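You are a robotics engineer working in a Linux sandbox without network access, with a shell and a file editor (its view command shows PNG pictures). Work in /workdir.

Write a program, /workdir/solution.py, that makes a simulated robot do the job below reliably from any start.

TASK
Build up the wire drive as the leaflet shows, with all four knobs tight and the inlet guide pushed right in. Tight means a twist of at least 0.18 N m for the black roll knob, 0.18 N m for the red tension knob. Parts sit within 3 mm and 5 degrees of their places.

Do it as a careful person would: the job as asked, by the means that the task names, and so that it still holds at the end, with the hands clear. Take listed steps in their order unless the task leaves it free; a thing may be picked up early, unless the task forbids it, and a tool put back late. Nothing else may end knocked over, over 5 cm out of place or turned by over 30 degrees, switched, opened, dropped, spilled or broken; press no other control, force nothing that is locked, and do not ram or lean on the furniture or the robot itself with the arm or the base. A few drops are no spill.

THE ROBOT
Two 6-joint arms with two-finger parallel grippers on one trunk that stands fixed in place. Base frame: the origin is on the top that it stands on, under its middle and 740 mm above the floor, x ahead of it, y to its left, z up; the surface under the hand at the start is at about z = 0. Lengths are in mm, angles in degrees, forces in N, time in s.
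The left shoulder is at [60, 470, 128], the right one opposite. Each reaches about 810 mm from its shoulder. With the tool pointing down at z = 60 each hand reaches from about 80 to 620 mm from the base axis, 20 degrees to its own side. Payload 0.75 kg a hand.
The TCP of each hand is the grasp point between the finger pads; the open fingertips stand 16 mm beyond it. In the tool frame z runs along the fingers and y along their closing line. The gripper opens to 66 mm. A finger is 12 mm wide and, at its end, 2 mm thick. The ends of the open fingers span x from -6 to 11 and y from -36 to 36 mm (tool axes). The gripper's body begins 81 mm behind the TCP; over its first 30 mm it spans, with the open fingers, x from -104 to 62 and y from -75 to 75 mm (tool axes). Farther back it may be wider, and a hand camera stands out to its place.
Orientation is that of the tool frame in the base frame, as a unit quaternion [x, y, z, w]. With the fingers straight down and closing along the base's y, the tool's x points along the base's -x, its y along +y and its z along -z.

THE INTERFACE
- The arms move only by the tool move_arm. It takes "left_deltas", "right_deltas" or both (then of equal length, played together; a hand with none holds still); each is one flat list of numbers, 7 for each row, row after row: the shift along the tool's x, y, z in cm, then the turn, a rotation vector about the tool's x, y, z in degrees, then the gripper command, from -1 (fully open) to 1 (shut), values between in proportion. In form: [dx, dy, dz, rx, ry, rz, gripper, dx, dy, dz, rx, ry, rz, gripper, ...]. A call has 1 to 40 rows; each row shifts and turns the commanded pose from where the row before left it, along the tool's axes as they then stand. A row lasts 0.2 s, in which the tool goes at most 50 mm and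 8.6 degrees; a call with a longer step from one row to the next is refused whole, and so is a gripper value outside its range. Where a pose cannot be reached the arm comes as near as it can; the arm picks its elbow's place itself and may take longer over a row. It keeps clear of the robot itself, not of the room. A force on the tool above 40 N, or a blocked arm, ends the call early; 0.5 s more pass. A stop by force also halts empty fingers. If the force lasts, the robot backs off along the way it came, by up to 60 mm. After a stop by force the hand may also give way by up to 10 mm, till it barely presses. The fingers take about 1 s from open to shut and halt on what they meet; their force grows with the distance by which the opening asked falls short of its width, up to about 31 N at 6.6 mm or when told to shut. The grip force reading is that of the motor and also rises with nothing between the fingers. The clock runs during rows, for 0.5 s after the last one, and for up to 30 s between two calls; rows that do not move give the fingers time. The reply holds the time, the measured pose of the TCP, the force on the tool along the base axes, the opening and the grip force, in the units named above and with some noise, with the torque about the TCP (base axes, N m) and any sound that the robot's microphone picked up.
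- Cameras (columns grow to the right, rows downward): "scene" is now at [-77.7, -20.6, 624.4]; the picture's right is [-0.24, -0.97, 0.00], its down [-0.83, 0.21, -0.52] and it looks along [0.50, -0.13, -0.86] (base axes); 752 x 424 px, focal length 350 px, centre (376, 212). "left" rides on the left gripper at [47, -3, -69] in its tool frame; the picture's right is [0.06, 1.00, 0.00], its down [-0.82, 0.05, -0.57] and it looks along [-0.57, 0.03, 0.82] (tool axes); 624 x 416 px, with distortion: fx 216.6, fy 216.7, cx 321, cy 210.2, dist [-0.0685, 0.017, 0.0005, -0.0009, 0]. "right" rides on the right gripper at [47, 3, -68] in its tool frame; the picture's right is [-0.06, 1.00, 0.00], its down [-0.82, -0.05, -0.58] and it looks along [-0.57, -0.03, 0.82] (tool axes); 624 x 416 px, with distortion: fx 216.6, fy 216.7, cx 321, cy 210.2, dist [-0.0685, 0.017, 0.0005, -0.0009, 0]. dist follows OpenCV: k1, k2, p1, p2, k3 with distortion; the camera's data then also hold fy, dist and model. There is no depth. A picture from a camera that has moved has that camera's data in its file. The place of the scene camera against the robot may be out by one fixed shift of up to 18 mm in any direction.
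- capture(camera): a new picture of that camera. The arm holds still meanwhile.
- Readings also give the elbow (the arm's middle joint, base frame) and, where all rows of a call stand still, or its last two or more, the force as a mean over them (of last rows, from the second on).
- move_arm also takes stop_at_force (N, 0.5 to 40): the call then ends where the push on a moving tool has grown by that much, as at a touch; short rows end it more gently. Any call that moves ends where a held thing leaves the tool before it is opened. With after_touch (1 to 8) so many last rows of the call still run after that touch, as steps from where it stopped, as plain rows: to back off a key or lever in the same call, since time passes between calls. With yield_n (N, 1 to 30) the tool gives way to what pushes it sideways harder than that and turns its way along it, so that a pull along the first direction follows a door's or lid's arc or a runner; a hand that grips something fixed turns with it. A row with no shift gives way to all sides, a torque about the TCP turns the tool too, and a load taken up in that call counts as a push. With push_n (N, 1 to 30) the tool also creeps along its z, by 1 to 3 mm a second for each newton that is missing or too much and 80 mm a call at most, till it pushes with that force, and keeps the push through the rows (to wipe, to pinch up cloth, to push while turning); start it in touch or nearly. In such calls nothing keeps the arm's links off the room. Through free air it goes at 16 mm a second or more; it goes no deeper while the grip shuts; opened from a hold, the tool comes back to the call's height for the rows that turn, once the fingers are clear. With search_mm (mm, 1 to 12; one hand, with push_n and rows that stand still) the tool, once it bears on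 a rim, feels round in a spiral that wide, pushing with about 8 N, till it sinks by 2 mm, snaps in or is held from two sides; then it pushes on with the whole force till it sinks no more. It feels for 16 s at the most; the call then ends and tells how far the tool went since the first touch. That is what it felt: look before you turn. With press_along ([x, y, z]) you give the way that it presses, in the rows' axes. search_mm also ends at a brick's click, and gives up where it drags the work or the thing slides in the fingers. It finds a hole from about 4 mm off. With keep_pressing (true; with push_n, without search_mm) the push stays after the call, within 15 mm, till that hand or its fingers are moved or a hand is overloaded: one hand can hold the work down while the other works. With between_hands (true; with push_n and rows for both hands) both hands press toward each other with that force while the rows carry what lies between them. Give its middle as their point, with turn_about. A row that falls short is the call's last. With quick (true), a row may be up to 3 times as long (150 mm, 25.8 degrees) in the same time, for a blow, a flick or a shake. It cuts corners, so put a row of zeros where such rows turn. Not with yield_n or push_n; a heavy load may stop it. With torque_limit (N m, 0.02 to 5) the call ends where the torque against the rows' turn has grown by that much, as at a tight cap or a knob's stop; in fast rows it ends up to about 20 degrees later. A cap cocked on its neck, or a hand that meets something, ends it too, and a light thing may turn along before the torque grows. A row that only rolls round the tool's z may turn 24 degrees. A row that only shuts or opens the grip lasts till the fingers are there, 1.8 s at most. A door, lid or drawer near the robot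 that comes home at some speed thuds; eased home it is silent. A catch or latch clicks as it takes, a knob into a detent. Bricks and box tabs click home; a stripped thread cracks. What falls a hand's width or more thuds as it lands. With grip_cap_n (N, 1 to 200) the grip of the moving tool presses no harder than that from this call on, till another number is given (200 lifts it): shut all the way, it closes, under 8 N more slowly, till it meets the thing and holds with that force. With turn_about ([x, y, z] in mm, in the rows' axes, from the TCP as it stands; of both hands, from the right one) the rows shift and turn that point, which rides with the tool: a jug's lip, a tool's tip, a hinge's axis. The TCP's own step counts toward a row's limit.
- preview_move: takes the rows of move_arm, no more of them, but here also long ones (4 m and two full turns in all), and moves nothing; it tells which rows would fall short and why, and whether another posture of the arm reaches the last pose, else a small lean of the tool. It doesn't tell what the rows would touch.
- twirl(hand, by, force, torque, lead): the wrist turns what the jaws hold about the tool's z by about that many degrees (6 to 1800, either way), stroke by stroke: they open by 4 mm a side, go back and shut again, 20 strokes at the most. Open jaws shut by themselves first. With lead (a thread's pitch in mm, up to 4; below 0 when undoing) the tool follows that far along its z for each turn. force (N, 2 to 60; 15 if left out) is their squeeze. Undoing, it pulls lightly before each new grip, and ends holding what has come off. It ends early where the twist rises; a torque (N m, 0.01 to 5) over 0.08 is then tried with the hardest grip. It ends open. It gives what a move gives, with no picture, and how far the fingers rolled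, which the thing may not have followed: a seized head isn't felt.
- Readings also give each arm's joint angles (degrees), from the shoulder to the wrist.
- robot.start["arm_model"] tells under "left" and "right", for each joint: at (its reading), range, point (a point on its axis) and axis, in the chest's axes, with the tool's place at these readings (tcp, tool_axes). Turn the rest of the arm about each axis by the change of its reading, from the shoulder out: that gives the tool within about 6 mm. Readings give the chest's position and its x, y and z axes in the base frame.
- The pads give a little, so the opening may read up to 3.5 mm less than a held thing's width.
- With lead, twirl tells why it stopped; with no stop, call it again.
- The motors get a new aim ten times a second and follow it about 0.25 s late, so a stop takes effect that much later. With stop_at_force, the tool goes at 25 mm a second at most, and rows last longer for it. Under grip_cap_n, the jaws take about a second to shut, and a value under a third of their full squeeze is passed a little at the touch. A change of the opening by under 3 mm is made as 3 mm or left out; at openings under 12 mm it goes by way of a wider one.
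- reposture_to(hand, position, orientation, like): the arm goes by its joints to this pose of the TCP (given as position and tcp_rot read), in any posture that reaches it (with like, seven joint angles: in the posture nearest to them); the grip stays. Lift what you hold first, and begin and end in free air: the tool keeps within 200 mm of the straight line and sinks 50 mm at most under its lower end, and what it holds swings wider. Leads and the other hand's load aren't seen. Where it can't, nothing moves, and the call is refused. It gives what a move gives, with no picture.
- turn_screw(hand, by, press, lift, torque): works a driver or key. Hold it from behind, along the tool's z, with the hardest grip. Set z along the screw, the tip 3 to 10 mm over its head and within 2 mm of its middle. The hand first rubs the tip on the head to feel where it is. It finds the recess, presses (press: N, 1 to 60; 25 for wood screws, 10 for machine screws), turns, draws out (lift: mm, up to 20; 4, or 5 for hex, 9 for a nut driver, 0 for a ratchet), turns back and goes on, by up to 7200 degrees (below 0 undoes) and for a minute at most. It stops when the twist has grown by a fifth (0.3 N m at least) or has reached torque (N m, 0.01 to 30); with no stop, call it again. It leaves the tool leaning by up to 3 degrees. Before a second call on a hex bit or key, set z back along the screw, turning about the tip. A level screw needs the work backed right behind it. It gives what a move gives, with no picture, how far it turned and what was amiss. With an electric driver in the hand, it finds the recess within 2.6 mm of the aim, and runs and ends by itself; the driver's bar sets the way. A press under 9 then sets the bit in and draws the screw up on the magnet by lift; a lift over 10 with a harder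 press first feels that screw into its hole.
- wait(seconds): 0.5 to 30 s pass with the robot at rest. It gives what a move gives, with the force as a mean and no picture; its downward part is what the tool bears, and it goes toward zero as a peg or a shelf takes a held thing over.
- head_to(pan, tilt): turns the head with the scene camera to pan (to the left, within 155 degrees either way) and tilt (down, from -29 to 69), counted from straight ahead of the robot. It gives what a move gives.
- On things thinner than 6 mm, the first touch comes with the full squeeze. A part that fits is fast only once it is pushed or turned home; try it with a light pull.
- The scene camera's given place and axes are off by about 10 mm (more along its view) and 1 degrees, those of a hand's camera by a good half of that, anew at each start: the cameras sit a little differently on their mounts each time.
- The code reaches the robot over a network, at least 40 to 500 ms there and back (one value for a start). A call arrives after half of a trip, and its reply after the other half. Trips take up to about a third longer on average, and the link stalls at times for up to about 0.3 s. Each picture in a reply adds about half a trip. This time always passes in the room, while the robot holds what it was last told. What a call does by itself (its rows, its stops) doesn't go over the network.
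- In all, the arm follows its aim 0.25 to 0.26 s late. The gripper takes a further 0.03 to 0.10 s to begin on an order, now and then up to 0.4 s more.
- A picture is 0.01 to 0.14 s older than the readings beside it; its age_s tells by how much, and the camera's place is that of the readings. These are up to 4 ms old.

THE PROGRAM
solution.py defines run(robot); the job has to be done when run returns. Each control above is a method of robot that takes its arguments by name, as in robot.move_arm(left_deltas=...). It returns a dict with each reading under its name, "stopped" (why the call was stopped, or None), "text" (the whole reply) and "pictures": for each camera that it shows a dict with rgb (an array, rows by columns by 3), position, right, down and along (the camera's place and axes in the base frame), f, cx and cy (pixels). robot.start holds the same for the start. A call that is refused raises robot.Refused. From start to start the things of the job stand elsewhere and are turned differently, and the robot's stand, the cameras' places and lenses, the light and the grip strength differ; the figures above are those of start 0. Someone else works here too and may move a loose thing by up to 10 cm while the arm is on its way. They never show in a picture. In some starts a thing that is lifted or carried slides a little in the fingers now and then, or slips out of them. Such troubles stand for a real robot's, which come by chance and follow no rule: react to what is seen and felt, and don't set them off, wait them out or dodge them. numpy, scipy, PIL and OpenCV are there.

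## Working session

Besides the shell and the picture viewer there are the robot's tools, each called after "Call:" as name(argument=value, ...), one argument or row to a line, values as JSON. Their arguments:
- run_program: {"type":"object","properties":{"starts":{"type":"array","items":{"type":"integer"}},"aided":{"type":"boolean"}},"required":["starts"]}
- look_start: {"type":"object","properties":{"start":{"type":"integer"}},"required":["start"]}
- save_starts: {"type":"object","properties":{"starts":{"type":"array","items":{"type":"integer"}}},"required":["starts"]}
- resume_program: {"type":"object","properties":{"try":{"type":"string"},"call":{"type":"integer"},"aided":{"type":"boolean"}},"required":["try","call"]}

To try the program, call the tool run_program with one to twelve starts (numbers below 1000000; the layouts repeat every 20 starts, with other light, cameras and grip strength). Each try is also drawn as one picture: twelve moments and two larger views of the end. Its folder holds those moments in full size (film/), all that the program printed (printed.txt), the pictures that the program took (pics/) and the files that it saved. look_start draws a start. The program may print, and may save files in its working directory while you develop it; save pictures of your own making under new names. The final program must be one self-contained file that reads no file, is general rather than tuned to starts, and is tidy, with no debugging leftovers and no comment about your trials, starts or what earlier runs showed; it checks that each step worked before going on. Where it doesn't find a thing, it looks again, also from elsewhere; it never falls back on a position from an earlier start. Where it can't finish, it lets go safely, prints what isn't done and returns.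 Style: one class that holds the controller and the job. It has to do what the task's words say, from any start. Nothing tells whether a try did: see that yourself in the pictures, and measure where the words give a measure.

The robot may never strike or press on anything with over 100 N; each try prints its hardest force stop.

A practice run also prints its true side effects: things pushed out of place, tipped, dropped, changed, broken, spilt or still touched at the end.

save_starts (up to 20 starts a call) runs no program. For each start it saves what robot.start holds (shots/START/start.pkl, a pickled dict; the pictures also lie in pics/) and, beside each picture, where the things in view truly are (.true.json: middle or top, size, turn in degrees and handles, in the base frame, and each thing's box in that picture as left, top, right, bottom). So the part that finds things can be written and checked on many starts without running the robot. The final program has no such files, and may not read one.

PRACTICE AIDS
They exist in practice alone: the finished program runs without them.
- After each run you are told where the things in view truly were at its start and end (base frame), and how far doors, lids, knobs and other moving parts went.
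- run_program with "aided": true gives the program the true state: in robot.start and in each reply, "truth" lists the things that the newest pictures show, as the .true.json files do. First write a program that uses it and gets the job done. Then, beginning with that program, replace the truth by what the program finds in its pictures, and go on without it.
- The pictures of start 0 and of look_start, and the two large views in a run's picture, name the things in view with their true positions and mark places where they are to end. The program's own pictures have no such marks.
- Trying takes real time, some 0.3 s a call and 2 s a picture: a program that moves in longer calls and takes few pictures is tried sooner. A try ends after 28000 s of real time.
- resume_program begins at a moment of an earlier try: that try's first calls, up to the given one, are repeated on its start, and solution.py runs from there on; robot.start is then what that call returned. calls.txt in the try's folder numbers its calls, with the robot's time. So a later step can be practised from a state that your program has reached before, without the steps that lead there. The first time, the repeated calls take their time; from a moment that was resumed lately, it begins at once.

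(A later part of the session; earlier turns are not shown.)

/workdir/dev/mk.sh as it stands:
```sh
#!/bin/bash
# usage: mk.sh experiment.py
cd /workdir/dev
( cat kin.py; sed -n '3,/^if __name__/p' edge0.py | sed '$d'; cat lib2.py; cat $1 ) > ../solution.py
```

View /workdir/v/a.png

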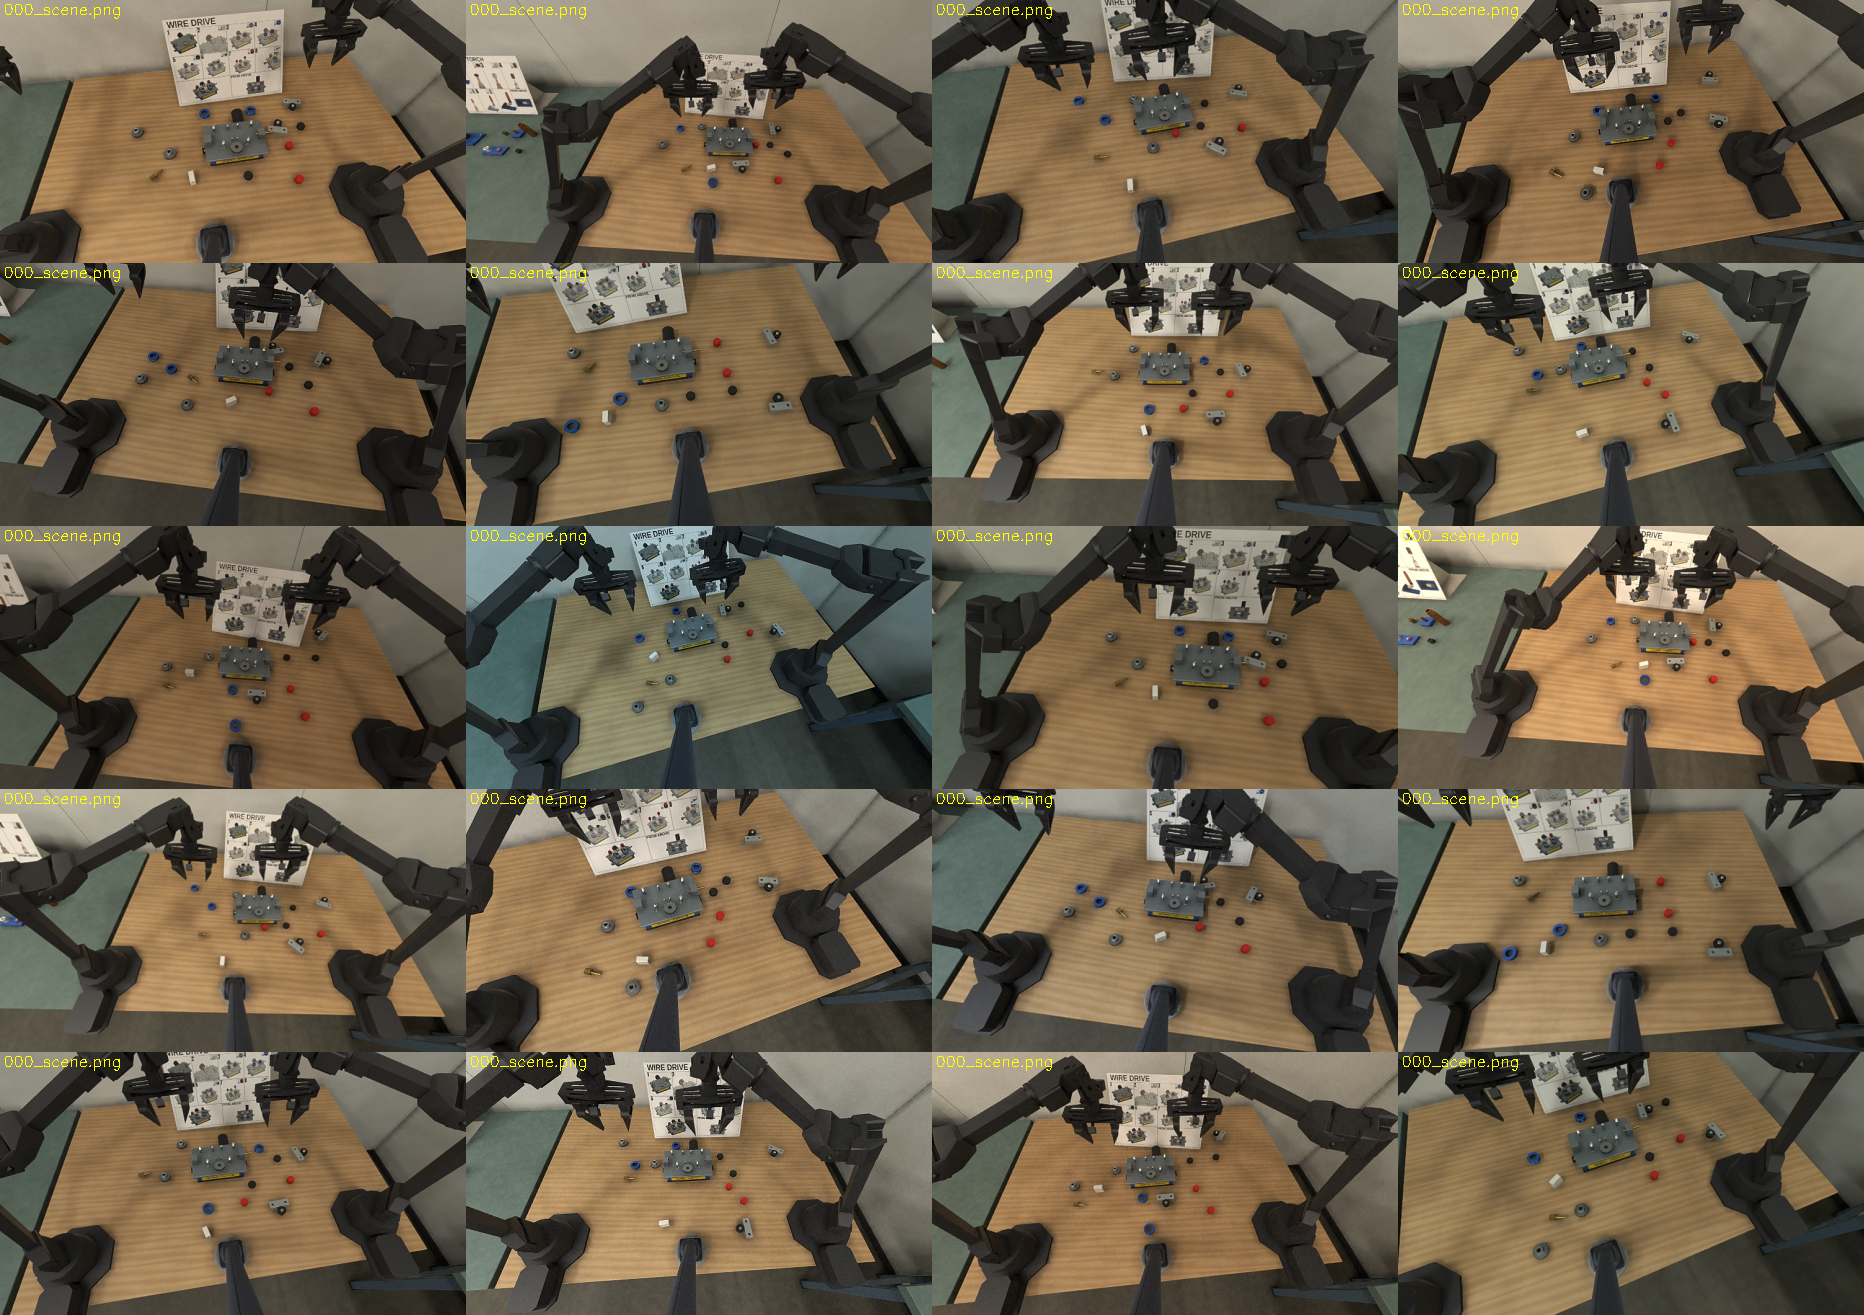

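```bash
cd /workdir; ls; ls src; wc -l src/*.py; cat src/mk.sh; cat src/a_geo.py
```

```text
dev
pics
runs
shots
solution.py
src
start0
v
a_geo.py
b_models.py
c_vision.py
col.py
core.py
d_ctrl.py
dev.py
du.py
e2.py
e3.py
mk.sh
pm.py
t.py
  236 src/a_geo.py
   49 src/b_models.py
  146 src/c_vision.py
   27 src/col.py
  622 src/core.py
  214 src/d_ctrl.py
   42 src/dev.py
   64 src/du.py
   22 src/e2.py
   26 src/e3.py
   28 src/pm.py
    4 src/t.py
 1480 total
#!/bin/bash
cd /workdir/src
cat a_geo.py b_models.py c_vision.py d_ctrl.py > core.py
( cat core.py dev.py $1 ) > ../solution.py
"""Builds up the wire drive in the order of its leaflet.

Lengths are in mm and angles in degrees. A pose is a 4 x 4 matrix.
"""
import cv2
import numpy as np
from scipy.spatial.transform import Rotation

# ---------------------------------------------------------------- poses


def twist(d):
    """The pose of a shift (first three numbers) and a rotation vector (last three)."""
    pose = np.eye(4)
    pose[:3, :3] = cv2.Rodrigues(np.radians(np.asarray(d[3:], float)))[0]
    pose[:3, 3] = d[:3]
    return pose


def untwist(pose):
    return np.r_[pose[:3, 3], Rotation.from_matrix(pose[:3, :3]).as_rotvec(degrees=True)]


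def shift(x=0.0, y=0.0, z=0.0):
    pose = np.eye(4)
    pose[:3, 3] = x, y, z
    return pose


def turn(axis, angle):
    i, j = {'x': (1, 2), 'y': (2, 0), 'z': (0, 1)}[axis]
    pose = np.eye(4)
    pose[i, i] = pose[j, j] = np.cos(np.radians(angle))
    pose[j, i] = np.sin(np.radians(angle))
    pose[i, j] = -pose[j, i]
    return pose


def inv(pose):
    return np.linalg.inv(pose)


def apply(pose, points):
    return np.asarray(points, float) @ pose[:3, :3].T + pose[:3, 3]


def unit(v):
    return v / (np.linalg.norm(v, axis=-1, keepdims=True) + 1e-12)


def wrap(angle, period=360):
    return (angle + period / 2) % period - period / 2


def yaw_of(pose):
    return np.degrees(np.arctan2(pose[1, 0] - pose[0, 1], pose[0, 0] + pose[1, 1]))


def tilt_of(pose):
    return np.degrees(np.arccos(np.clip(pose[2, 2], -1, 1)))


def spread(*deviations):
    return np.diag(np.square(np.array(deviations, float)))


# ---------------------------------------------------------------- the arms

SIDE = {'left': -1, 'right': 1}
UPPER_ARM, FOREARM, HAND_LENGTH, ELBOW_BEND = 305.9, 300.0, 199.7, 11.31
JOINT_LOW = np.array([-175, -104, 2, -175, -105, -175.0])
JOINT_HIGH = np.array([175, 70, 178, 175, 126, 175.0])
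DOWN = turn('y', 180)
CAMERA_MOUNT = {'left': twist([47.3, -2.9, -67.8, -28.075, -26.413, 83.595]),
                'right': twist([46.95, 2.5, -68.2, -26.872, -28.505, 90.184])}


def shoulder(hand):
    return np.array([60, -470 * SIDE[hand], 128.0])


def forward(hand, q):
    """The tool's pose at the joint angles q."""
    s = SIDE[hand]
    return (shift(*shoulder(hand)) @ turn('z', s * q[0]) @ turn('y', q[1] + ELBOW_BEND)
            @ shift(z=UPPER_ARM) @ turn('y', q[2] - 90 - ELBOW_BEND) @ shift(FOREARM)
            @ turn('x', s * q[3]) @ turn('y', q[4]) @ turn('x', s * q[5])
            @ shift(HAND_LENGTH) @ turn('y', 90))


def joints(hand, pose):
    """The joint angles, elbow up, for a pose of the tool; None if it is too far away."""
    s = SIDE[hand]
    wrist = pose[:3, 3] - pose[:3, 2] * HAND_LENGTH - shoulder(hand)
    d = np.linalg.norm(wrist)
    if not 60 < d < UPPER_ARM + FOREARM - 0.2:
        return None
    waist = np.degrees(np.arctan2(wrist[1], wrist[0]))
    lift = np.degrees(np.arccos((UPPER_ARM ** 2 + d * d - FOREARM ** 2) / (2 * UPPER_ARM * d)))
    inner = np.degrees(np.arccos((UPPER_ARM ** 2 + FOREARM ** 2 - d * d) / (2 * UPPER_ARM * FOREARM)))
    q1 = 90 - np.degrees(np.arcsin(wrist[2] / d)) - lift - ELBOW_BEND
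    q2 = 180 - inner + ELBOW_BEND
    m = (turn('z', waist) @ turn('y', q1 + q2 - 90)).T @ pose @ turn('y', -90)
    q3, q4, q5 = np.degrees([np.arctan2(m[1, 0], -m[2, 0]), np.arccos(np.clip(m[0, 0], -1, 1)),
                             np.arctan2(m[0, 1], m[0, 2])])
    return np.array([s * waist, q1, q2, s * q3, q4, s * q5])


def motor_aim(hand, q, lag):
    """The commanded pose at which the joints rest at q; lag (-1 to 1) is their place within friction."""
    reach = np.hypot(*(forward(hand, q)[:2, 3] - shoulder(hand)[:2]))
    friction = np.array([0.1, 0.15 + 0.0013 * reach, 0.38, 0.2, 0.25, 0.18])
    sag = np.array([0, friction[1] + 0.2, 0.45, 0, 0, 0])
    return forward(hand, q - sag - lag * friction)


# ---------------------------------------------------------------- shapes
#
# A shape is a list of convex solids. Each solid carries marks: points on its edges, by which it is
# found in a picture. A mark is a row of: point (3), direction (3), the normals of the two faces
# that meet there (3 + 3), the edge's rounding, and its weight as an outline and as a crease.


def marks_along(a, b, n1, n2, rounding=0.0, weights=(1, 0.5), step=2.5, trim=1.5):
    a, b = np.array(a, float), np.array(b, float)
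    length = np.linalg.norm(b - a) - 2 * trim
    count = max(1, int(length / step))
    points = a + np.outer(trim + length * (np.arange(count) + 0.5) / count, unit(b - a))
    return np.c_[points, np.tile(np.r_[unit(b - a), n1, n2, rounding, weights], (count, 1))]


def marks_around(radius, z, face, side, rounding=0.0, weights=(1, 0.5), centre=(0, 0)):
    """Marks on a circle where a face (+1 up, -1 down) meets a wall (side 1) or just ends (side 0)."""
    count = max(12, int(radius * 3.5))
    angle = np.arange(count) * 2 * np.pi / count
    out = np.c_[np.cos(angle), np.sin(angle), 0 * angle]
    up = np.tile([0, 0, face], (count, 1))
    points = out * (radius - rounding) + [*centre, z - face * rounding]
    return np.c_[points, np.cross([0, 0, 1], out), up, out if side else up,
                 np.tile([rounding, *weights], (count, 1))]


def prism(outline, z0, z1, colour, at=np.eye(4), rounding=0.0, weights=(1, 0.5), holes=(), step=2.5):
    """An upright prism on an anticlockwise outline, with holes (x, y, radius) in its top."""
    outline = np.array(outline, float)
    along = unit(np.roll(outline, -1, 0) - outline)
    normals = np.c_[along[:, 1], -along[:, 0], 0 * along[:, 0]]
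    before = np.roll(normals, 1, 0)
    corners = np.c_[outline, 0 * along[:, 0]]
    core = corners - rounding * (normals + before) / (1 + (normals * before).sum(1))[:, None]
    low, high = core + [0, 0, z0 + rounding], core + [0, 0, z1 - rounding]
    marks = [marks_around(r, z1, 1, 0, weights=(0, 1), centre=(x, y)) for x, y, r in holes]
    for i, normal in enumerate(normals):
        j = (i + 1) % len(normals)
        marks += [marks_along(low[i], high[i], before[i], normal, rounding, weights, step),
                  marks_along(high[i], high[j], [0, 0, 1], normal, rounding, weights, step),
                  marks_along(low[i], low[j], [0, 0, -1], normal, rounding, weights, step)]
    return dict(at=at, colour=colour, marks=np.vstack(marks), z=(z0, z1), corners=corners,
                normals=normals, offsets=(normals * corners).sum(1), slack=0.3 + 0.35 * rounding)


def box(x, y, z, colour, **options):
    return prism([(x[0], y[0]), (x[1], y[0]), (x[1], y[1]), (x[0], y[1])], *z, colour, **options)


def rod(radius, z0, z1, colour, at=np.eye(4), show='side top foot', rounding=0.0, holes=(), weight=1.0):
    """An upright cylinder; show names the edges that are sharp enough to be looked for."""
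    marks = [np.zeros((0, 15))] + [marks_around(r, z1, 1, 0, weights=(0, 1)) for r in holes]
    if 'top' in show:
        marks.append(marks_around(radius, z1, 1, 1, rounding, (weight, weight / 2)))
    if 'foot' in show:
        marks.append(marks_around(radius, z0, -1, 1, rounding, (weight, 0)))
    return dict(at=at, colour=colour, marks=np.vstack(marks), z=(z0, z1), radius=radius,
                side=weight * ('side' in show), slack=0.3 + 0.35 * rounding)


def placed(shape, pose):
    return [dict(solid, at=pose @ solid['at']) for solid in shape]


def solid_edges(solid, eye):
    """Points, directions, outward normals (zero on creases) and weights of the edges facing the eye."""
    eye = apply(inv(solid['at']), eye)
    m = solid['marks']
    a, b = (((eye - m[:, :3]) * m[:, i:i + 3]).sum(1, keepdims=True) for i in (6, 9))
    crease = (a > 0) & (b > 0)
    normals = unit(np.where(crease, m[:, 6:9] + m[:, 9:12], abs(b) * m[:, 6:9] + abs(a) * m[:, 9:12]))
    weights = np.where(crease, m[:, 14:], m[:, 13:14] * ((a > 0) | (b > 0)))
    rows = [np.c_[m[:, :3] + m[:, 12:13] * normals, m[:, 3:6], normals * ~crease, weights]]
    if solid.get('side') and np.hypot(*eye[:2]) > 1.2 * solid['radius']:
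        z = np.arange(solid['z'][0] + 1.5, solid['z'][1] - 1, 2)
        for sign in (-1, 1):
            angle = np.arctan2(eye[1], eye[0]) + sign * np.arccos(solid['radius'] / np.hypot(*eye[:2]))
            out = np.array([np.cos(angle), np.sin(angle), 0])
            rows.append(np.c_[out * solid['radius'] + np.outer(z, [0, 0, 1]),
                              np.tile(np.r_[0, 0, 1, out, solid['side']], (len(z), 1))])
    rows = np.vstack(rows)
    rows = rows[rows[:, 9] > 0]
    axes = solid['at'][:3, :3].T
    return np.c_[apply(solid['at'], rows[:, :3]), rows[:, 3:6] @ axes, rows[:, 6:9] @ axes, rows[:, 9]]


def ray_entry(solid, eye, points, grow=0.0):
    """Where the rays from the eye (0) to the points (1) enter the solid; inf where they miss it."""
    back = inv(solid['at'])
    eye = apply(back, eye)
    rays = apply(back, points) - eye + 1e-9
    ends = (np.array(solid['z']) + [-grow, grow] - eye[2]) / rays[:, 2:]
    enter, leave = ends.min(1), ends.max(1)
    if 'radius' in solid:
        a, b = (rays[:, :2] ** 2).sum(1), rays[:, :2] @ eye[:2]
        root = np.sqrt(np.maximum(b * b - a * (eye[:2] @ eye[:2] - (solid['radius'] + grow) ** 2), 0))
        enter, leave = np.maximum(enter, (-b - root) / a), np.minimum(leave, (-b + root) / a)
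    else:
        rate = rays @ solid['normals'].T
        cuts = (solid['offsets'] + grow - solid['normals'] @ eye) / rate
        enter = np.maximum(enter, np.where(rate < 0, cuts, -np.inf).max(1))
        leave = np.minimum(leave, np.where(rate > 0, cuts, np.inf).min(1))
    return np.where((enter < leave) & (leave > 0), enter, np.inf)


def gap_to(shape, points):
    """The distance of each point from the shape, below zero inside it."""
    gaps = np.full(len(points), np.inf)
    for solid in shape:
        p = apply(inv(solid['at']), points)
        if 'radius' in solid:
            across = np.hypot(p[:, 0], p[:, 1]) - solid['radius']
        else:
            across = (p @ solid['normals'].T - solid['offsets']).max(1)
        along = np.maximum(solid['z'][0] - p[:, 2], p[:, 2] - solid['z'][1])
        outside = np.hypot(np.maximum(across, 0), np.maximum(along, 0))
        gaps = np.minimum(gaps, outside + np.minimum(np.maximum(across, along), 0))
    return gaps
```

```bash
cd /workdir/src; cat b_models.py c_vision.py
```

```text
# ---------------------------------------------------------------- the drive and its parts
#
# The drive's frame lies on the table under the two dowels, x toward the motor and y along the wire.
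# A part's frame lies in the plane on which it stands, turned as it is to sit on the drive.

ALONG_X, ALONG_Y = turn('y', 90), turn('x', -90)
PLATE = box((-65, 70), (-100, 100), (40, 50), 'grey', rounding=2.7, weights=(1, 0), step=3)
BLOCKS = [box((-13, 13), (-11, 11), (47, 81), 'grey', at=shift(0, y), rounding=0.8, step=3) for y in (87, -87)]
DRIVE = [PLATE, *BLOCKS,
         rod(21, 50, 63, 'grey', shift(-35), show=''),
         rod(3.9, -125, -69, 'brass', shift(z=69) @ ALONG_Y, show='side'),
         box((-60, 65), (-92, 92), (0, 41), 'blue', weights=(0, 0)),
         box((-12, 12), (-114, 114), (0, 7), 'black', weights=(0, 0)),
         rod(22, 60, 130, 'black', shift(0, -20, 22) @ ALONG_X, show='')]
for sign in (1, -1):
    DRIVE += [rod(8.9, 50, 52, 'grey', shift(-20.5, 40 * sign), show='top', weight=0.6),
              rod(4.9, 52, 74, 'grey', shift(-20.5, 40 * sign), show='side'),
              rod(4, 74, 84, 'grey', shift(-20.5, 40 * sign), show='side'),
              rod(2.4, 50, 60.5, 'grey', shift(0, 9 * sign), show='side foot'),
              rod(3.9, 50, 73.5, 'grey', shift(44, 17 * sign), show='side foot'),
              rod(3.9, 50, 81, 'grey', shift(44, 63 * sign), show='side foot')]

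LYING = shift(z=8) @ turn('x', 90)
HEXAGON = [(9.15 * np.cos(a), 9.15 * np.sin(a)) for a in np.arange(6) * np.pi / 3]
SHAPES = {
    'centre guide': [box((-7.9, 7.9), (-16.9, 16.9), (0, 33.9), 'white', rounding=0.7, step=2)],
    'gear': [rod(20.9, 0, 10.9, 'grey', weight=0.3), rod(10.8, 10.9, 23, 'grey', show='side top', holes=[5.1])],
    'feed roll': [rod(19.9, 0, 13.7, 'blue', rounding=0.3, holes=[11.45])],
    'black knob': [rod(14.4, 5.3, 16, 'black', weight=0.4), rod(13.2, 16, 20, 'black', show='top'),
                   rod(9, 0, 5.3, 'black', show='')],
    'pressure arm': [box((-11.9, 11.9), (-33.9, 33.9), (0, 22), 'light', rounding=0.4,
                         holes=[(0, 23, 4.2), (0, -23, 4.2)]),
                     rod(14.9, 12.5, 25.7, 'black', shift(-27.3), show='side top', rounding=0.5),
                     rod(5, 25.7, 27.5, 'light', shift(-27.3), show='top'),
                     box((-37.6, -11.9), (-11.8, 11.8), (0, 12.5), 'light', weights=(0.4, 0))],
    'red knob': [rod(13, 5.3, 23.8, 'red', weight=0.4), rod(11.3, 23.8, 28, 'red', show='top'),
                 rod(9, 0, 5.3, 'red', show='')],
    'inlet guide': [prism(HEXAGON, -18, 0, 'brass', LYING, rounding=0.1, step=1.5),
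                    rod(3.8, 0, 23, 'brass', LYING, show='side'), rod(2.1, 23, 28.8, 'brass', LYING, show='top')],
}

# The fingers' edges in the tool frame, for the finger on the +y side of a shut gripper.
FINGER_EDGES = [((5, 0, 16.56), (0, 0, 16.44), (0, -1, 1)),
                ((-3.81, 0.57, 10), (-18.32, 4.62, -30), (-1, -1, 0)),
                ((9.34, 3.84, 12), (14.1, 14.43, -12), (1, 0.3, 0))]
FINGER_OUTLINE = [(8.4, 0, 16.6), (8.4, 1.9, 16.6), (14.1, 14.4, -12), (14.1, 40, -12), (14.1, 90, -12),
                  (-30, 70, -60), (-31, 8.1, -65), (-18.3, 4.6, -30), (-1.5, 0, 16.5)]


# ---------------------------------------------------------------- pictures


def project(view, points):
    """Pixels of points given in the camera's frame."""
    depth = np.maximum(points[..., 2], 1)
    x, y = np.clip(points[..., 0] / depth, -2.2, 2.2), np.clip(points[..., 1] / depth, -2.2, 2.2)
    k1, k2, p1, p2, _ = view.get('dist', np.zeros(5))
    r = x * x + y * y
    bulge = 1 + k1 * r + k2 * r * r
    u = x * bulge + 2 * p1 * x * y + p2 * (r + 2 * x * x)
    v = y * bulge + p1 * (r + 2 * y * y) + 2 * p2 * x * y
    return np.stack([view['f'] * u + view['cx'], view.get('fy', view['f']) * v + view['cy']], -1)


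def lookup(image, pixels, outside=0):
    """The image's values at the nearest pixels."""
    u, v = np.round(pixels[..., 0]).astype(int), np.round(pixels[..., 1]).astype(int)
    inside = (u >= 3) & (u < image.shape[1] - 3) & (v >= 3) & (v < image.shape[0] - 3)
    values = image[v * inside, u * inside]
    values[~inside] = outside
    return values


def finger_mask(view, mount, width):
    """True where the fingers may fill the picture of their hand's camera."""
    mask = np.zeros(view['rgb'].shape[:2], np.uint8)
    corners = np.array(FINGER_OUTLINE) + [0, width / 2, 0]
    outline = np.linspace(corners, np.roll(corners, -1, 0), 6, axis=1).reshape(-1, 3)
    for sign in (1, -1):
        pixels = project(view, apply(inv(mount), outline * [1, sign, 1]))
        cv2.fillPoly(mask, [np.round(pixels).astype(np.int32)], 1)
    return cv2.dilate(mask, cv2.getStructuringElement(cv2.MORPH_ELLIPSE, (7, 7))) > 0


def finger_edges(width):
    rows = [marks_along(a, b, out, out, step=1.5, trim=0) for a, b, out in FINGER_EDGES]
    rows = np.vstack(rows)[:, :10]
    rows[:, 1] += width / 2
    rows[:, 9] = 1
    return np.vstack([rows, rows * [1, -1, 1, 1, -1, 1, 1, -1, 1, 1]])


def edge_channels(rgb):
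    image = cv2.GaussianBlur(rgb.astype(np.float32), (0, 0), 0.6)
    r, g, b = image.transpose(2, 0, 1)
    return np.dstack([image.mean(2), 1.5 * (r - b), 1.5 * (g - (r + b) / 2)])


def visible_edges(view, shape, pose, screens=()):
    """The shape's edges that the view can show; pose takes the shape to the camera's frame."""
    eye = inv(pose)[:3, 3]
    rows = np.vstack([solid_edges(solid, eye) for solid in shape])
    points = apply(pose, rows[:, :3])
    rows = rows[(points[:, 2] > 20) & lookup(view['free'], project(view, points))]
    for solid in shape:
        rows = rows[ray_entry(solid, eye, rows[:, :3], -solid['slack']) >= 1]
    for solid in screens:
        rows = rows[ray_entry(solid, eye, rows[:, :3], 1.5) >= 1]
    return rows


def find_edges(image, pixels, normals, reach, falling):
    """Offsets along the normals to the best edge within reach, and its strength (0 for none)."""
    steps = np.arange(-reach - 1.5, reach + 1.6, 0.5)
    profile = 0
    for aside in (-1, 0, 1):
        start = pixels + aside * normals[:, ::-1] * [-1, 1]
        grid = (start[:, None] + normals[:, None] * steps[:, None]).astype(np.float32)
        samples = cv2.remap(image, grid, None, cv2.INTER_CUBIC, borderMode=cv2.BORDER_REPLICATE)
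        profile = profile + samples.reshape(len(pixels), len(steps), -1) / 3
    slope = (profile[:, :-3] - profile[:, 3:]) / 1.5
    slope = np.maximum(slope[..., 0], 0) if falling else np.linalg.norm(slope, axis=2)
    places = steps[2:-3] + 0.25
    left, middle, right = slope[:, :-2], slope[:, 1:-1], slope[:, 2:]
    peak = (middle > left) & (middle >= right) & (middle > 4)
    score = peak * middle ** 0.7 * np.exp(-0.5 * (places / (0.6 * reach)) ** 2)
    best = np.arange(len(pixels)), score.argmax(1)
    fine = 0.25 * (left - right)[best] / np.minimum((left - 2 * middle + right)[best], -1e-6)
    return (places[best[1]] + fine) * peak[best], middle[best] * peak[best]


def fit_edges(view, edges_at, prior, covariance, coarse=(), fine=(4, 2.5, 2, 2), likeness=None, start=None):
    """Moves a shape from its prior pose (camera frame) till its edges lie on those of the picture.

    The coarse passes look for the outline only, where the likeness image falls. Returns the pose, its
    covariance and the share of the edges that the picture bears out.
    """
    pose = prior if start is None else start
    stiffness = np.linalg.inv(covariance)
    information, share = stiffness, 0.0
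    for number, reach in enumerate((*coarse, *fine)):
        rough = number < len(coarse)
        rows = edges_at(pose)
        if rough:
            rows = rows[rows[:, 6:9].any(1)]
        if len(rows) < 8:
            return prior, covariance, 0.0
        points = rows[:, :3]
        pixels = project(view, apply(pose, points))
        along = unit(project(view, apply(pose, points + 0.1 * rows[:, 3:6])) - pixels)
        normals = along[:, ::-1] * [-1, 1]
        outward = project(view, apply(pose, points + 0.1 * rows[:, 6:9])) - pixels
        normals[(normals * outward).sum(1) < 0] *= -1
        offsets, strength = find_edges(likeness if rough else view['edges'], pixels, normals, reach, rough)
        found = pixels + normals * offsets[:, None]
        for step in range(5):
            errors = [((project(view, apply(pose @ twist(d), points)) - found) * normals).sum(1)
                      for d in np.eye(7, 6, -1) * 0.01]
            error, slopes = errors[0], (np.array(errors[1:]) - errors[0]).T / 0.01
            scale = max(0.6, 0.5 * reach / (step + 1))
            weights = rows[:, 9] * np.minimum(strength / 12, 1) / (1.5 * scale * (1 + (error / scale) ** 2)) ** 2
            information = slopes.T @ (slopes * weights[:, None]) + stiffness
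            pull = slopes.T @ (weights * error) + stiffness @ untwist(inv(prior) @ pose)
            pose = pose @ twist(-np.linalg.solve(information, pull))
        share = np.average((strength > 0) & (abs(error) < 0.8), weights=rows[:, 9])
    return pose, np.linalg.inv(information), share


def find_drive(view):
    """The pose of the drive's grey plate on the wood, within a few mm, and how well it matches."""
    xs, ys = np.arange(60, 620, 2.0), np.arange(-400, 400, 2.0)
    grid = np.stack(np.meshgrid(xs, ys, [PLATE['z'][1]], indexing='ij'), -1)[:, :, 0]
    pixels = project(view, apply(inv(view['pose']), grid))
    seen = lookup(view['free'], pixels)
    colour = np.log(lookup(view['rgb'], pixels) + 4.0)
    warmth, light = colour[..., 0] - colour[..., 2], colour.mean(2)
    wood = seen & (warmth > 0.3)
    if wood.sum() < 500:
        return np.eye(4), 0.0
    warmth, light = warmth - np.median(warmth[wood]), light - np.median(light[wood])
    grey = (abs(warmth + 0.71) < 0.29) & (abs(light + 0.3) < 0.6)
    votes = (seen * (1.0 * grey - (warmth > -0.3))).astype(np.float32)
    best = np.eye(4), 0.0
    for yaw in range(-30, 31, 2):
        pattern = np.zeros((140, 140), np.float32)
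        for margin, value in ((20, -1), (0, 1)):
            corners = apply(turn('z', yaw), PLATE['corners'] + margin * np.sign(PLATE['corners']))
            cv2.fillPoly(pattern, [np.round(70 + corners[:, 1::-1] / 2).astype(np.int32)], value)
        match = cv2.matchTemplate(votes, pattern, cv2.TM_CCORR) / abs(pattern).sum()
        _, score, _, (j, i) = cv2.minMaxLoc(match)
        if score > best[1]:
            best = shift(xs[i + 70], ys[j + 70]) @ turn('z', yaw), score
    return best
```

```bash
cd /workdir/src; cat d_ctrl.py dev.py
```

```text
# ---------------------------------------------------------------- the controller and the job

CALIBRATION_VIEWS = [(0, 75, 260), (45, 60, 220), (90, 45, 220), (90, 70, 190), (135, 60, 200),
                     (180, 75, 200), (0, 50, 200), (-45, 70, 200), (60, 30, 230)]


class WireDriveBuilder:
    def __init__(self, robot):
        self.robot = robot
        self.now = robot.start
        self.opening = {hand: 66.0 for hand in SIDE}
        self.lag = {hand: np.zeros(6) for hand in SIDE}
        # The drive's x, y, z and yaw; then for each arm six joint offsets and its camera's mounting error.
        self.state = np.zeros(28)
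        self.doubt = spread(30, 30, 1, 4, *[1.5, 1.5, 1.5, 3, 3, 3, 8, 8, 8, 0.7, 0.7, 0.7] * 2)
        self.fitted = []

    # ------------------------------------------------------------ what the robot knows of itself

    def arm_errors(self, hand, state=None):
        state = self.state if state is None else state
        return state[4:16] if hand == 'left' else state[16:]

    def drive(self, state=None):
        state = self.state if state is None else state
        return shift(*state[:3]) @ turn('z', state[3])

    def mount(self, hand, state=None):
        return CAMERA_MOUNT[hand] @ twist(self.arm_errors(hand, state)[6:])

    def angles(self, hand):
        """The joint angles as read; the tool's pose gives them more finely than the list of joints."""
        pose = shift(*self.now[hand + '_position'])
        pose[:3, :3] = Rotation.from_quat(self.now[hand + '_tcp_rot']).as_matrix()
        q = joints(hand, pose)
        return np.delete(self.now[hand + '_joint angles'], 2) if q is None else q

    def tool(self, hand, state=None):
        return forward(hand, self.angles(hand) + self.arm_errors(hand, state)[:6])

    def camera(self, hand, state=None):
        return self.tool(hand, state) @ self.mount(hand, state)

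    def width(self, hand):
        return self.now[hand + '_width']

    def solve(self, hand, pose, margin=2):
        """The joint readings at which the tool truly has that pose; None if it is out of reach."""
        q = joints(hand, pose)
        if q is None:
            return None
        q = q - self.arm_errors(hand)[:6]
        inside = (q > JOINT_LOW + margin).all() and (q < JOINT_HIGH - margin).all()
        return q if inside and q[2] > ELBOW_BEND + 4 * margin else None

    # ------------------------------------------------------------ moving

    def rows(self, hand, path, hold=0):
        """The rows that take the joints along the path, each joint led by as much as its friction."""
        q, lag = self.angles(hand), self.lag[hand]
        moving = np.ptp([q, *path], axis=0) > 0.03
        grip = float(1 - self.opening[hand] / 33)
        aim, rows = motor_aim(hand, q, lag), []
        for following in path:
            lag = np.where(moving, -np.sign(following - q), lag)
            q, before, aim = following, aim, motor_aim(hand, following, lag)
            rows.append([*map(float, untwist(inv(before) @ aim) / [10, 10, 10, 1, 1, 1]), grip])
        return rows + [[0.0] * 6 + [grip]] * hold, lag

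    def follow(self, hand, path, hold=1, **options):
        """Runs the path; returns whether it ran to its end."""
        rows, self.lag[hand] = self.rows(hand, path, hold)
        for first in range(0, len(rows), 40):
            self.now = self.robot.move_arm(**{hand + '_deltas': sum(rows[first:first + 40], [])}, **options)
            if self.now['stopped']:
                return False
        return True

    def path(self, hand, goal, step, straight=True):
        """Joint readings on the way to the goal, easing in and out, with at most step mm a row."""
        start, q0, q1 = self.tool(hand), self.angles(hand), self.solve(hand, goal, 0.5)
        if q1 is None:
            raise Unfinished('a pose is out of reach of the %s arm' % hand)
        change = untwist(inv(start) @ goal)
        length = max(np.linalg.norm(change[:3]), 5 * np.linalg.norm(change[3:]), 6 * abs(q1 - q0).max())
        count = int(1.3 * length / step) + 1
        pace = np.minimum(np.minimum(np.arange(count) + 1, np.arange(count, 0, -1)), 3)
        shares = np.cumsum(pace) / pace.sum()
        path = [self.solve(hand, start @ twist(change * s), 0.5) if straight else None for s in shares]
        return [q0 + (q1 - q0) * s if q is None else q for q, s in zip(path, shares)]

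    def move(self, hand, goal, step=25, straight=True, **options):
        return self.follow(hand, self.path(hand, goal, step, straight), **options)

    def settle(self, hand, goal, within=0.4, tries=5):
        """Corrects the tool's place till it is that near the goal sideways."""
        for _ in range(tries):
            miss = self.tool(hand)[:3, 3] - goal[:3, 3]
            if np.hypot(*miss[:2]) < within and abs(miss[2]) < 3 * within:
                break
            self.move(hand, goal, 10)

    def set_jaws(self, hand, opening, hold=0):
        self.opening[hand] = float(np.clip(opening, 0, 66))
        self.follow(hand, [], hold=1 + hold)

    def robot_allows(self, hand, path):
        """Whether the arm can go that way without meeting the robot itself."""
        rows, _ = self.rows(hand, path[::-1][::max(1, len(path) // 8)][::-1])
        return 'every row is in reach' in self.robot.preview_move(**{hand + '_deltas': sum(rows, [])})

    def park(self, hand):
        self.move(hand, shift(250, -370 * SIDE[hand], 240) @ DOWN, straight=False)

    # ------------------------------------------------------------ looking

    def look(self, camera):
        view = dict(self.robot.capture(camera=camera)['pictures'][camera])
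        view['edges'] = edge_channels(view['rgb'])
        if camera in SIDE:
            view['pose'] = self.camera(camera)
            view['free'] = ~finger_mask(view, self.mount(camera), self.width(camera))
        else:
            view['pose'] = shift(*view['position'])
            axes = np.transpose([view['right'], view['down'], view['along']])
            view['pose'][:3, :3] = Rotation.from_matrix(axes).as_matrix()
            view['free'] = np.ones(view['rgb'].shape[:2], bool)
        return view

    def linearise(self, predict, state):
        pose = predict(state)
        slopes = [untwist(inv(pose) @ predict(state + d)) / 0.01 for d in np.eye(len(state)) * 0.01]
        return pose, np.transpose(slopes)

    def learn(self, predict, noise, fit):
        """Fits a pose that the state predicts, and corrects the state by it (a Kalman step)."""
        prior, slopes = self.linearise(predict, self.state)
        expected = slopes @ self.doubt @ slopes.T + noise
        pose, covariance, share = fit(prior, expected)
        if share < 0.55:
            return prior, share
        measured = np.linalg.inv(np.linalg.inv(covariance) - 0.999999 * np.linalg.inv(expected))
        seen = pose @ twist(measured @ np.linalg.solve(expected, untwist(inv(prior) @ pose)))
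        state = self.state
        for _ in range(3):
            prior, slopes = self.linearise(predict, state)
            gain = self.doubt @ slopes.T @ np.linalg.inv(slopes @ self.doubt @ slopes.T + noise + measured)
            state = self.state + gain @ (untwist(inv(prior) @ seen) + slopes @ (state - self.state))
        doubt = self.doubt - gain @ slopes @ self.doubt
        self.state, self.doubt = state, (doubt + doubt.T) / 2
        return pose, share

    def see_fingers(self, hand):
        """Finds how the hand's camera sits, from its own fingers in the picture."""
        view = self.look(hand)
        dark = -np.clip(view['edges'][..., 0], 0, 90)
        edges = finger_edges(self.width(hand))

        def fit(prior, expected):
            def edges_at(pose):
                return edges[lookup(np.ones(dark.shape, bool), project(view, apply(pose, edges[:, :3])))]
            return fit_edges(view, edges_at, prior, expected, (24, 16, 8, 4), (2.5, 2), dark)
        return self.learn(lambda state: inv(self.mount(hand, state)), spread(*[0.15] * 3, *[0.05] * 3), fit)[1]

    def see_drive(self, hand, view, screens=()):
        """The drive's pose as this hand sees it from where it stands, and how well the picture fits."""
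        def fit(prior, expected):
            unsure, start, coarse = np.sqrt(expected.diagonal()[:3].max()), None, ()
            if unsure > 4:
                start, coarse = inv(view['pose']) @ find_drive(view)[0], (25, 15, 8)
            elif unsure > 1:
                coarse = (12, 6)
            first, cool = prior if start is None else start, -view['edges'][..., 1].copy()
            if coarse:
                first = fit_edges(view, lambda pose: visible_edges(view, [PLATE], pose, DRIVE[3:5] + hidden),
                                  prior, expected, coarse, (), cool, first)[0]
            return fit_edges(view, lambda pose: visible_edges(view, DRIVE, pose, hidden + self.fitted),
                             prior, expected, (), (6, 3, 2, 2) if coarse else (4, 2.5, 2), start=first)
        hidden = placed(screens, inv(self.drive()))
        camera = self.camera(hand)
        pose, share = self.learn(lambda state: inv(self.camera(hand, state)) @ self.drive(state),
                                 spread(0.3, 0.3, 0.4, 0.1, 0.1, 0.1), fit)
        view['pose'] = self.camera(hand)
        return view['pose'] @ pose, share

    def viewpoint(self, target, heading, dip, distance):
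        """The tool's pose that shows the target clear of the fingers, from that way and distance."""
        eye = shift(*target) @ turn('z', heading) @ turn('y', dip) @ shift(-distance)
        return eye @ turn('y', -69) @ DOWN @ shift(-47, 0, 69)

    def calibrate(self, hand):
        for opening in (30, 66):
            self.set_jaws(hand, opening, hold=2)
            self.see_fingers(hand)
        for heading, dip, distance in CALIBRATION_VIEWS:
            for nearer in (0, 30, 60, 100):
                target = apply(self.drive(), [0, -0.7 * nearer * SIDE[hand], 55])
                goal = self.viewpoint(target, heading * SIDE[hand], dip, distance + 0.4 * nearer)
                if goal[2, 3] > 125 and self.solve(hand, goal, 4) is not None:
                    path = self.path(hand, goal, 25, straight=False)
                    if self.robot_allows(hand, path):
                        self.follow(hand, path, hold=2)
                        self.see_drive(hand, self.look(hand))
                        break

    def begin(self):
        for hand in SIDE:
            self.park(hand)
        self.now = self.robot.head_to(pan=0, tilt=60)
        pose, _ = find_drive(self.look('scene'))
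        self.state[:4] = *pose[:3, 3], yaw_of(pose)


Unfinished = RuntimeError


import pickle, time
np.set_printoptions(precision=2, suppress=True, linewidth=200)
class Spy:
    def __init__(s, r, log): s.r, s.log, s.start, s.Refused, s.truth = r, log, r.start, r.Refused, None
    def __getattr__(s, name):
        def call(**kw):
            rep = getattr(s.r, name)(**kw)
            if rep.get('truth'): s.truth = rep['truth']
            if name not in ('capture', 'preview_move'):
                s.log.append(dict(kind=name, args=kw, r={k: v for k, v in rep.items() if k != 'pictures'}))
                odd = [k + ': ' + str(v) for k, v in rep.items() if 'joints allow' not in k and not k.startswith(('left_', 'right_', 'chest', 'head', 'time_s', 'text', 'pictures', 'truth')) and v is not None]
                if odd or name in ('twirl',): print('    [%s t=%.1f]' % (name, rep['time_s']), odd)
            return rep
        return call
class Dev(WireDriveBuilder):
    tag = None
    def __init__(s, robot):
        s.log = []; super().__init__(Spy(robot, s.log))
    def look(s, camera):
        v = super().look(camera)
        s.log.append(dict(kind='pic', h=camera, tag=s.tag, view={k: x for k, x in v.items() if k not in ('edges', 'free', 'likeness')}, state=s.state.copy(), truth=s.robot.truth,
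                          r={k: x for k, x in s.now.items() if k not in ('pictures', 'text', 'arm_model')}, tool=s.tool(camera) if camera in SIDE else None, mount=s.mount(camera) if camera in SIDE else None))
        s.npic = getattr(s, 'npic', -1) + 1
        return v
    def see_fingers(s, hand):
        r = super().see_fingers(hand); print('fingers', hand, '%.2f' % r, s.arm_errors(hand)[6:]); return r
    def see_drive(s, hand, view, screens=()):
        before = s.drive(); cam = s.camera(hand); pose, share = super().see_drive(hand, view, screens)
        print('  #%d drive' % s.npic, hand, '%.2f' % share, 'innov', untwist(inv(inv(cam) @ before) @ inv(view['pose']) @ pose), 'W', s.state[:4]); s.log[-1].update(drive=pose, cam=view['pose']); return pose, share
    def save(s):
        pickle.dump(s.log, open('log.pkl', 'wb')); print('END' + ' ' * 3000)
    def things(s, name):
        t = s.robot.truth; t = t['things'] if isinstance(t, dict) else t
        return [x for x in t if name in x['name']]
def run(robot):
    b = Dev(robot)
    try: experiment(b)
    except Exception:
        import traceback; print(traceback.format_exc())
    b.save()
```

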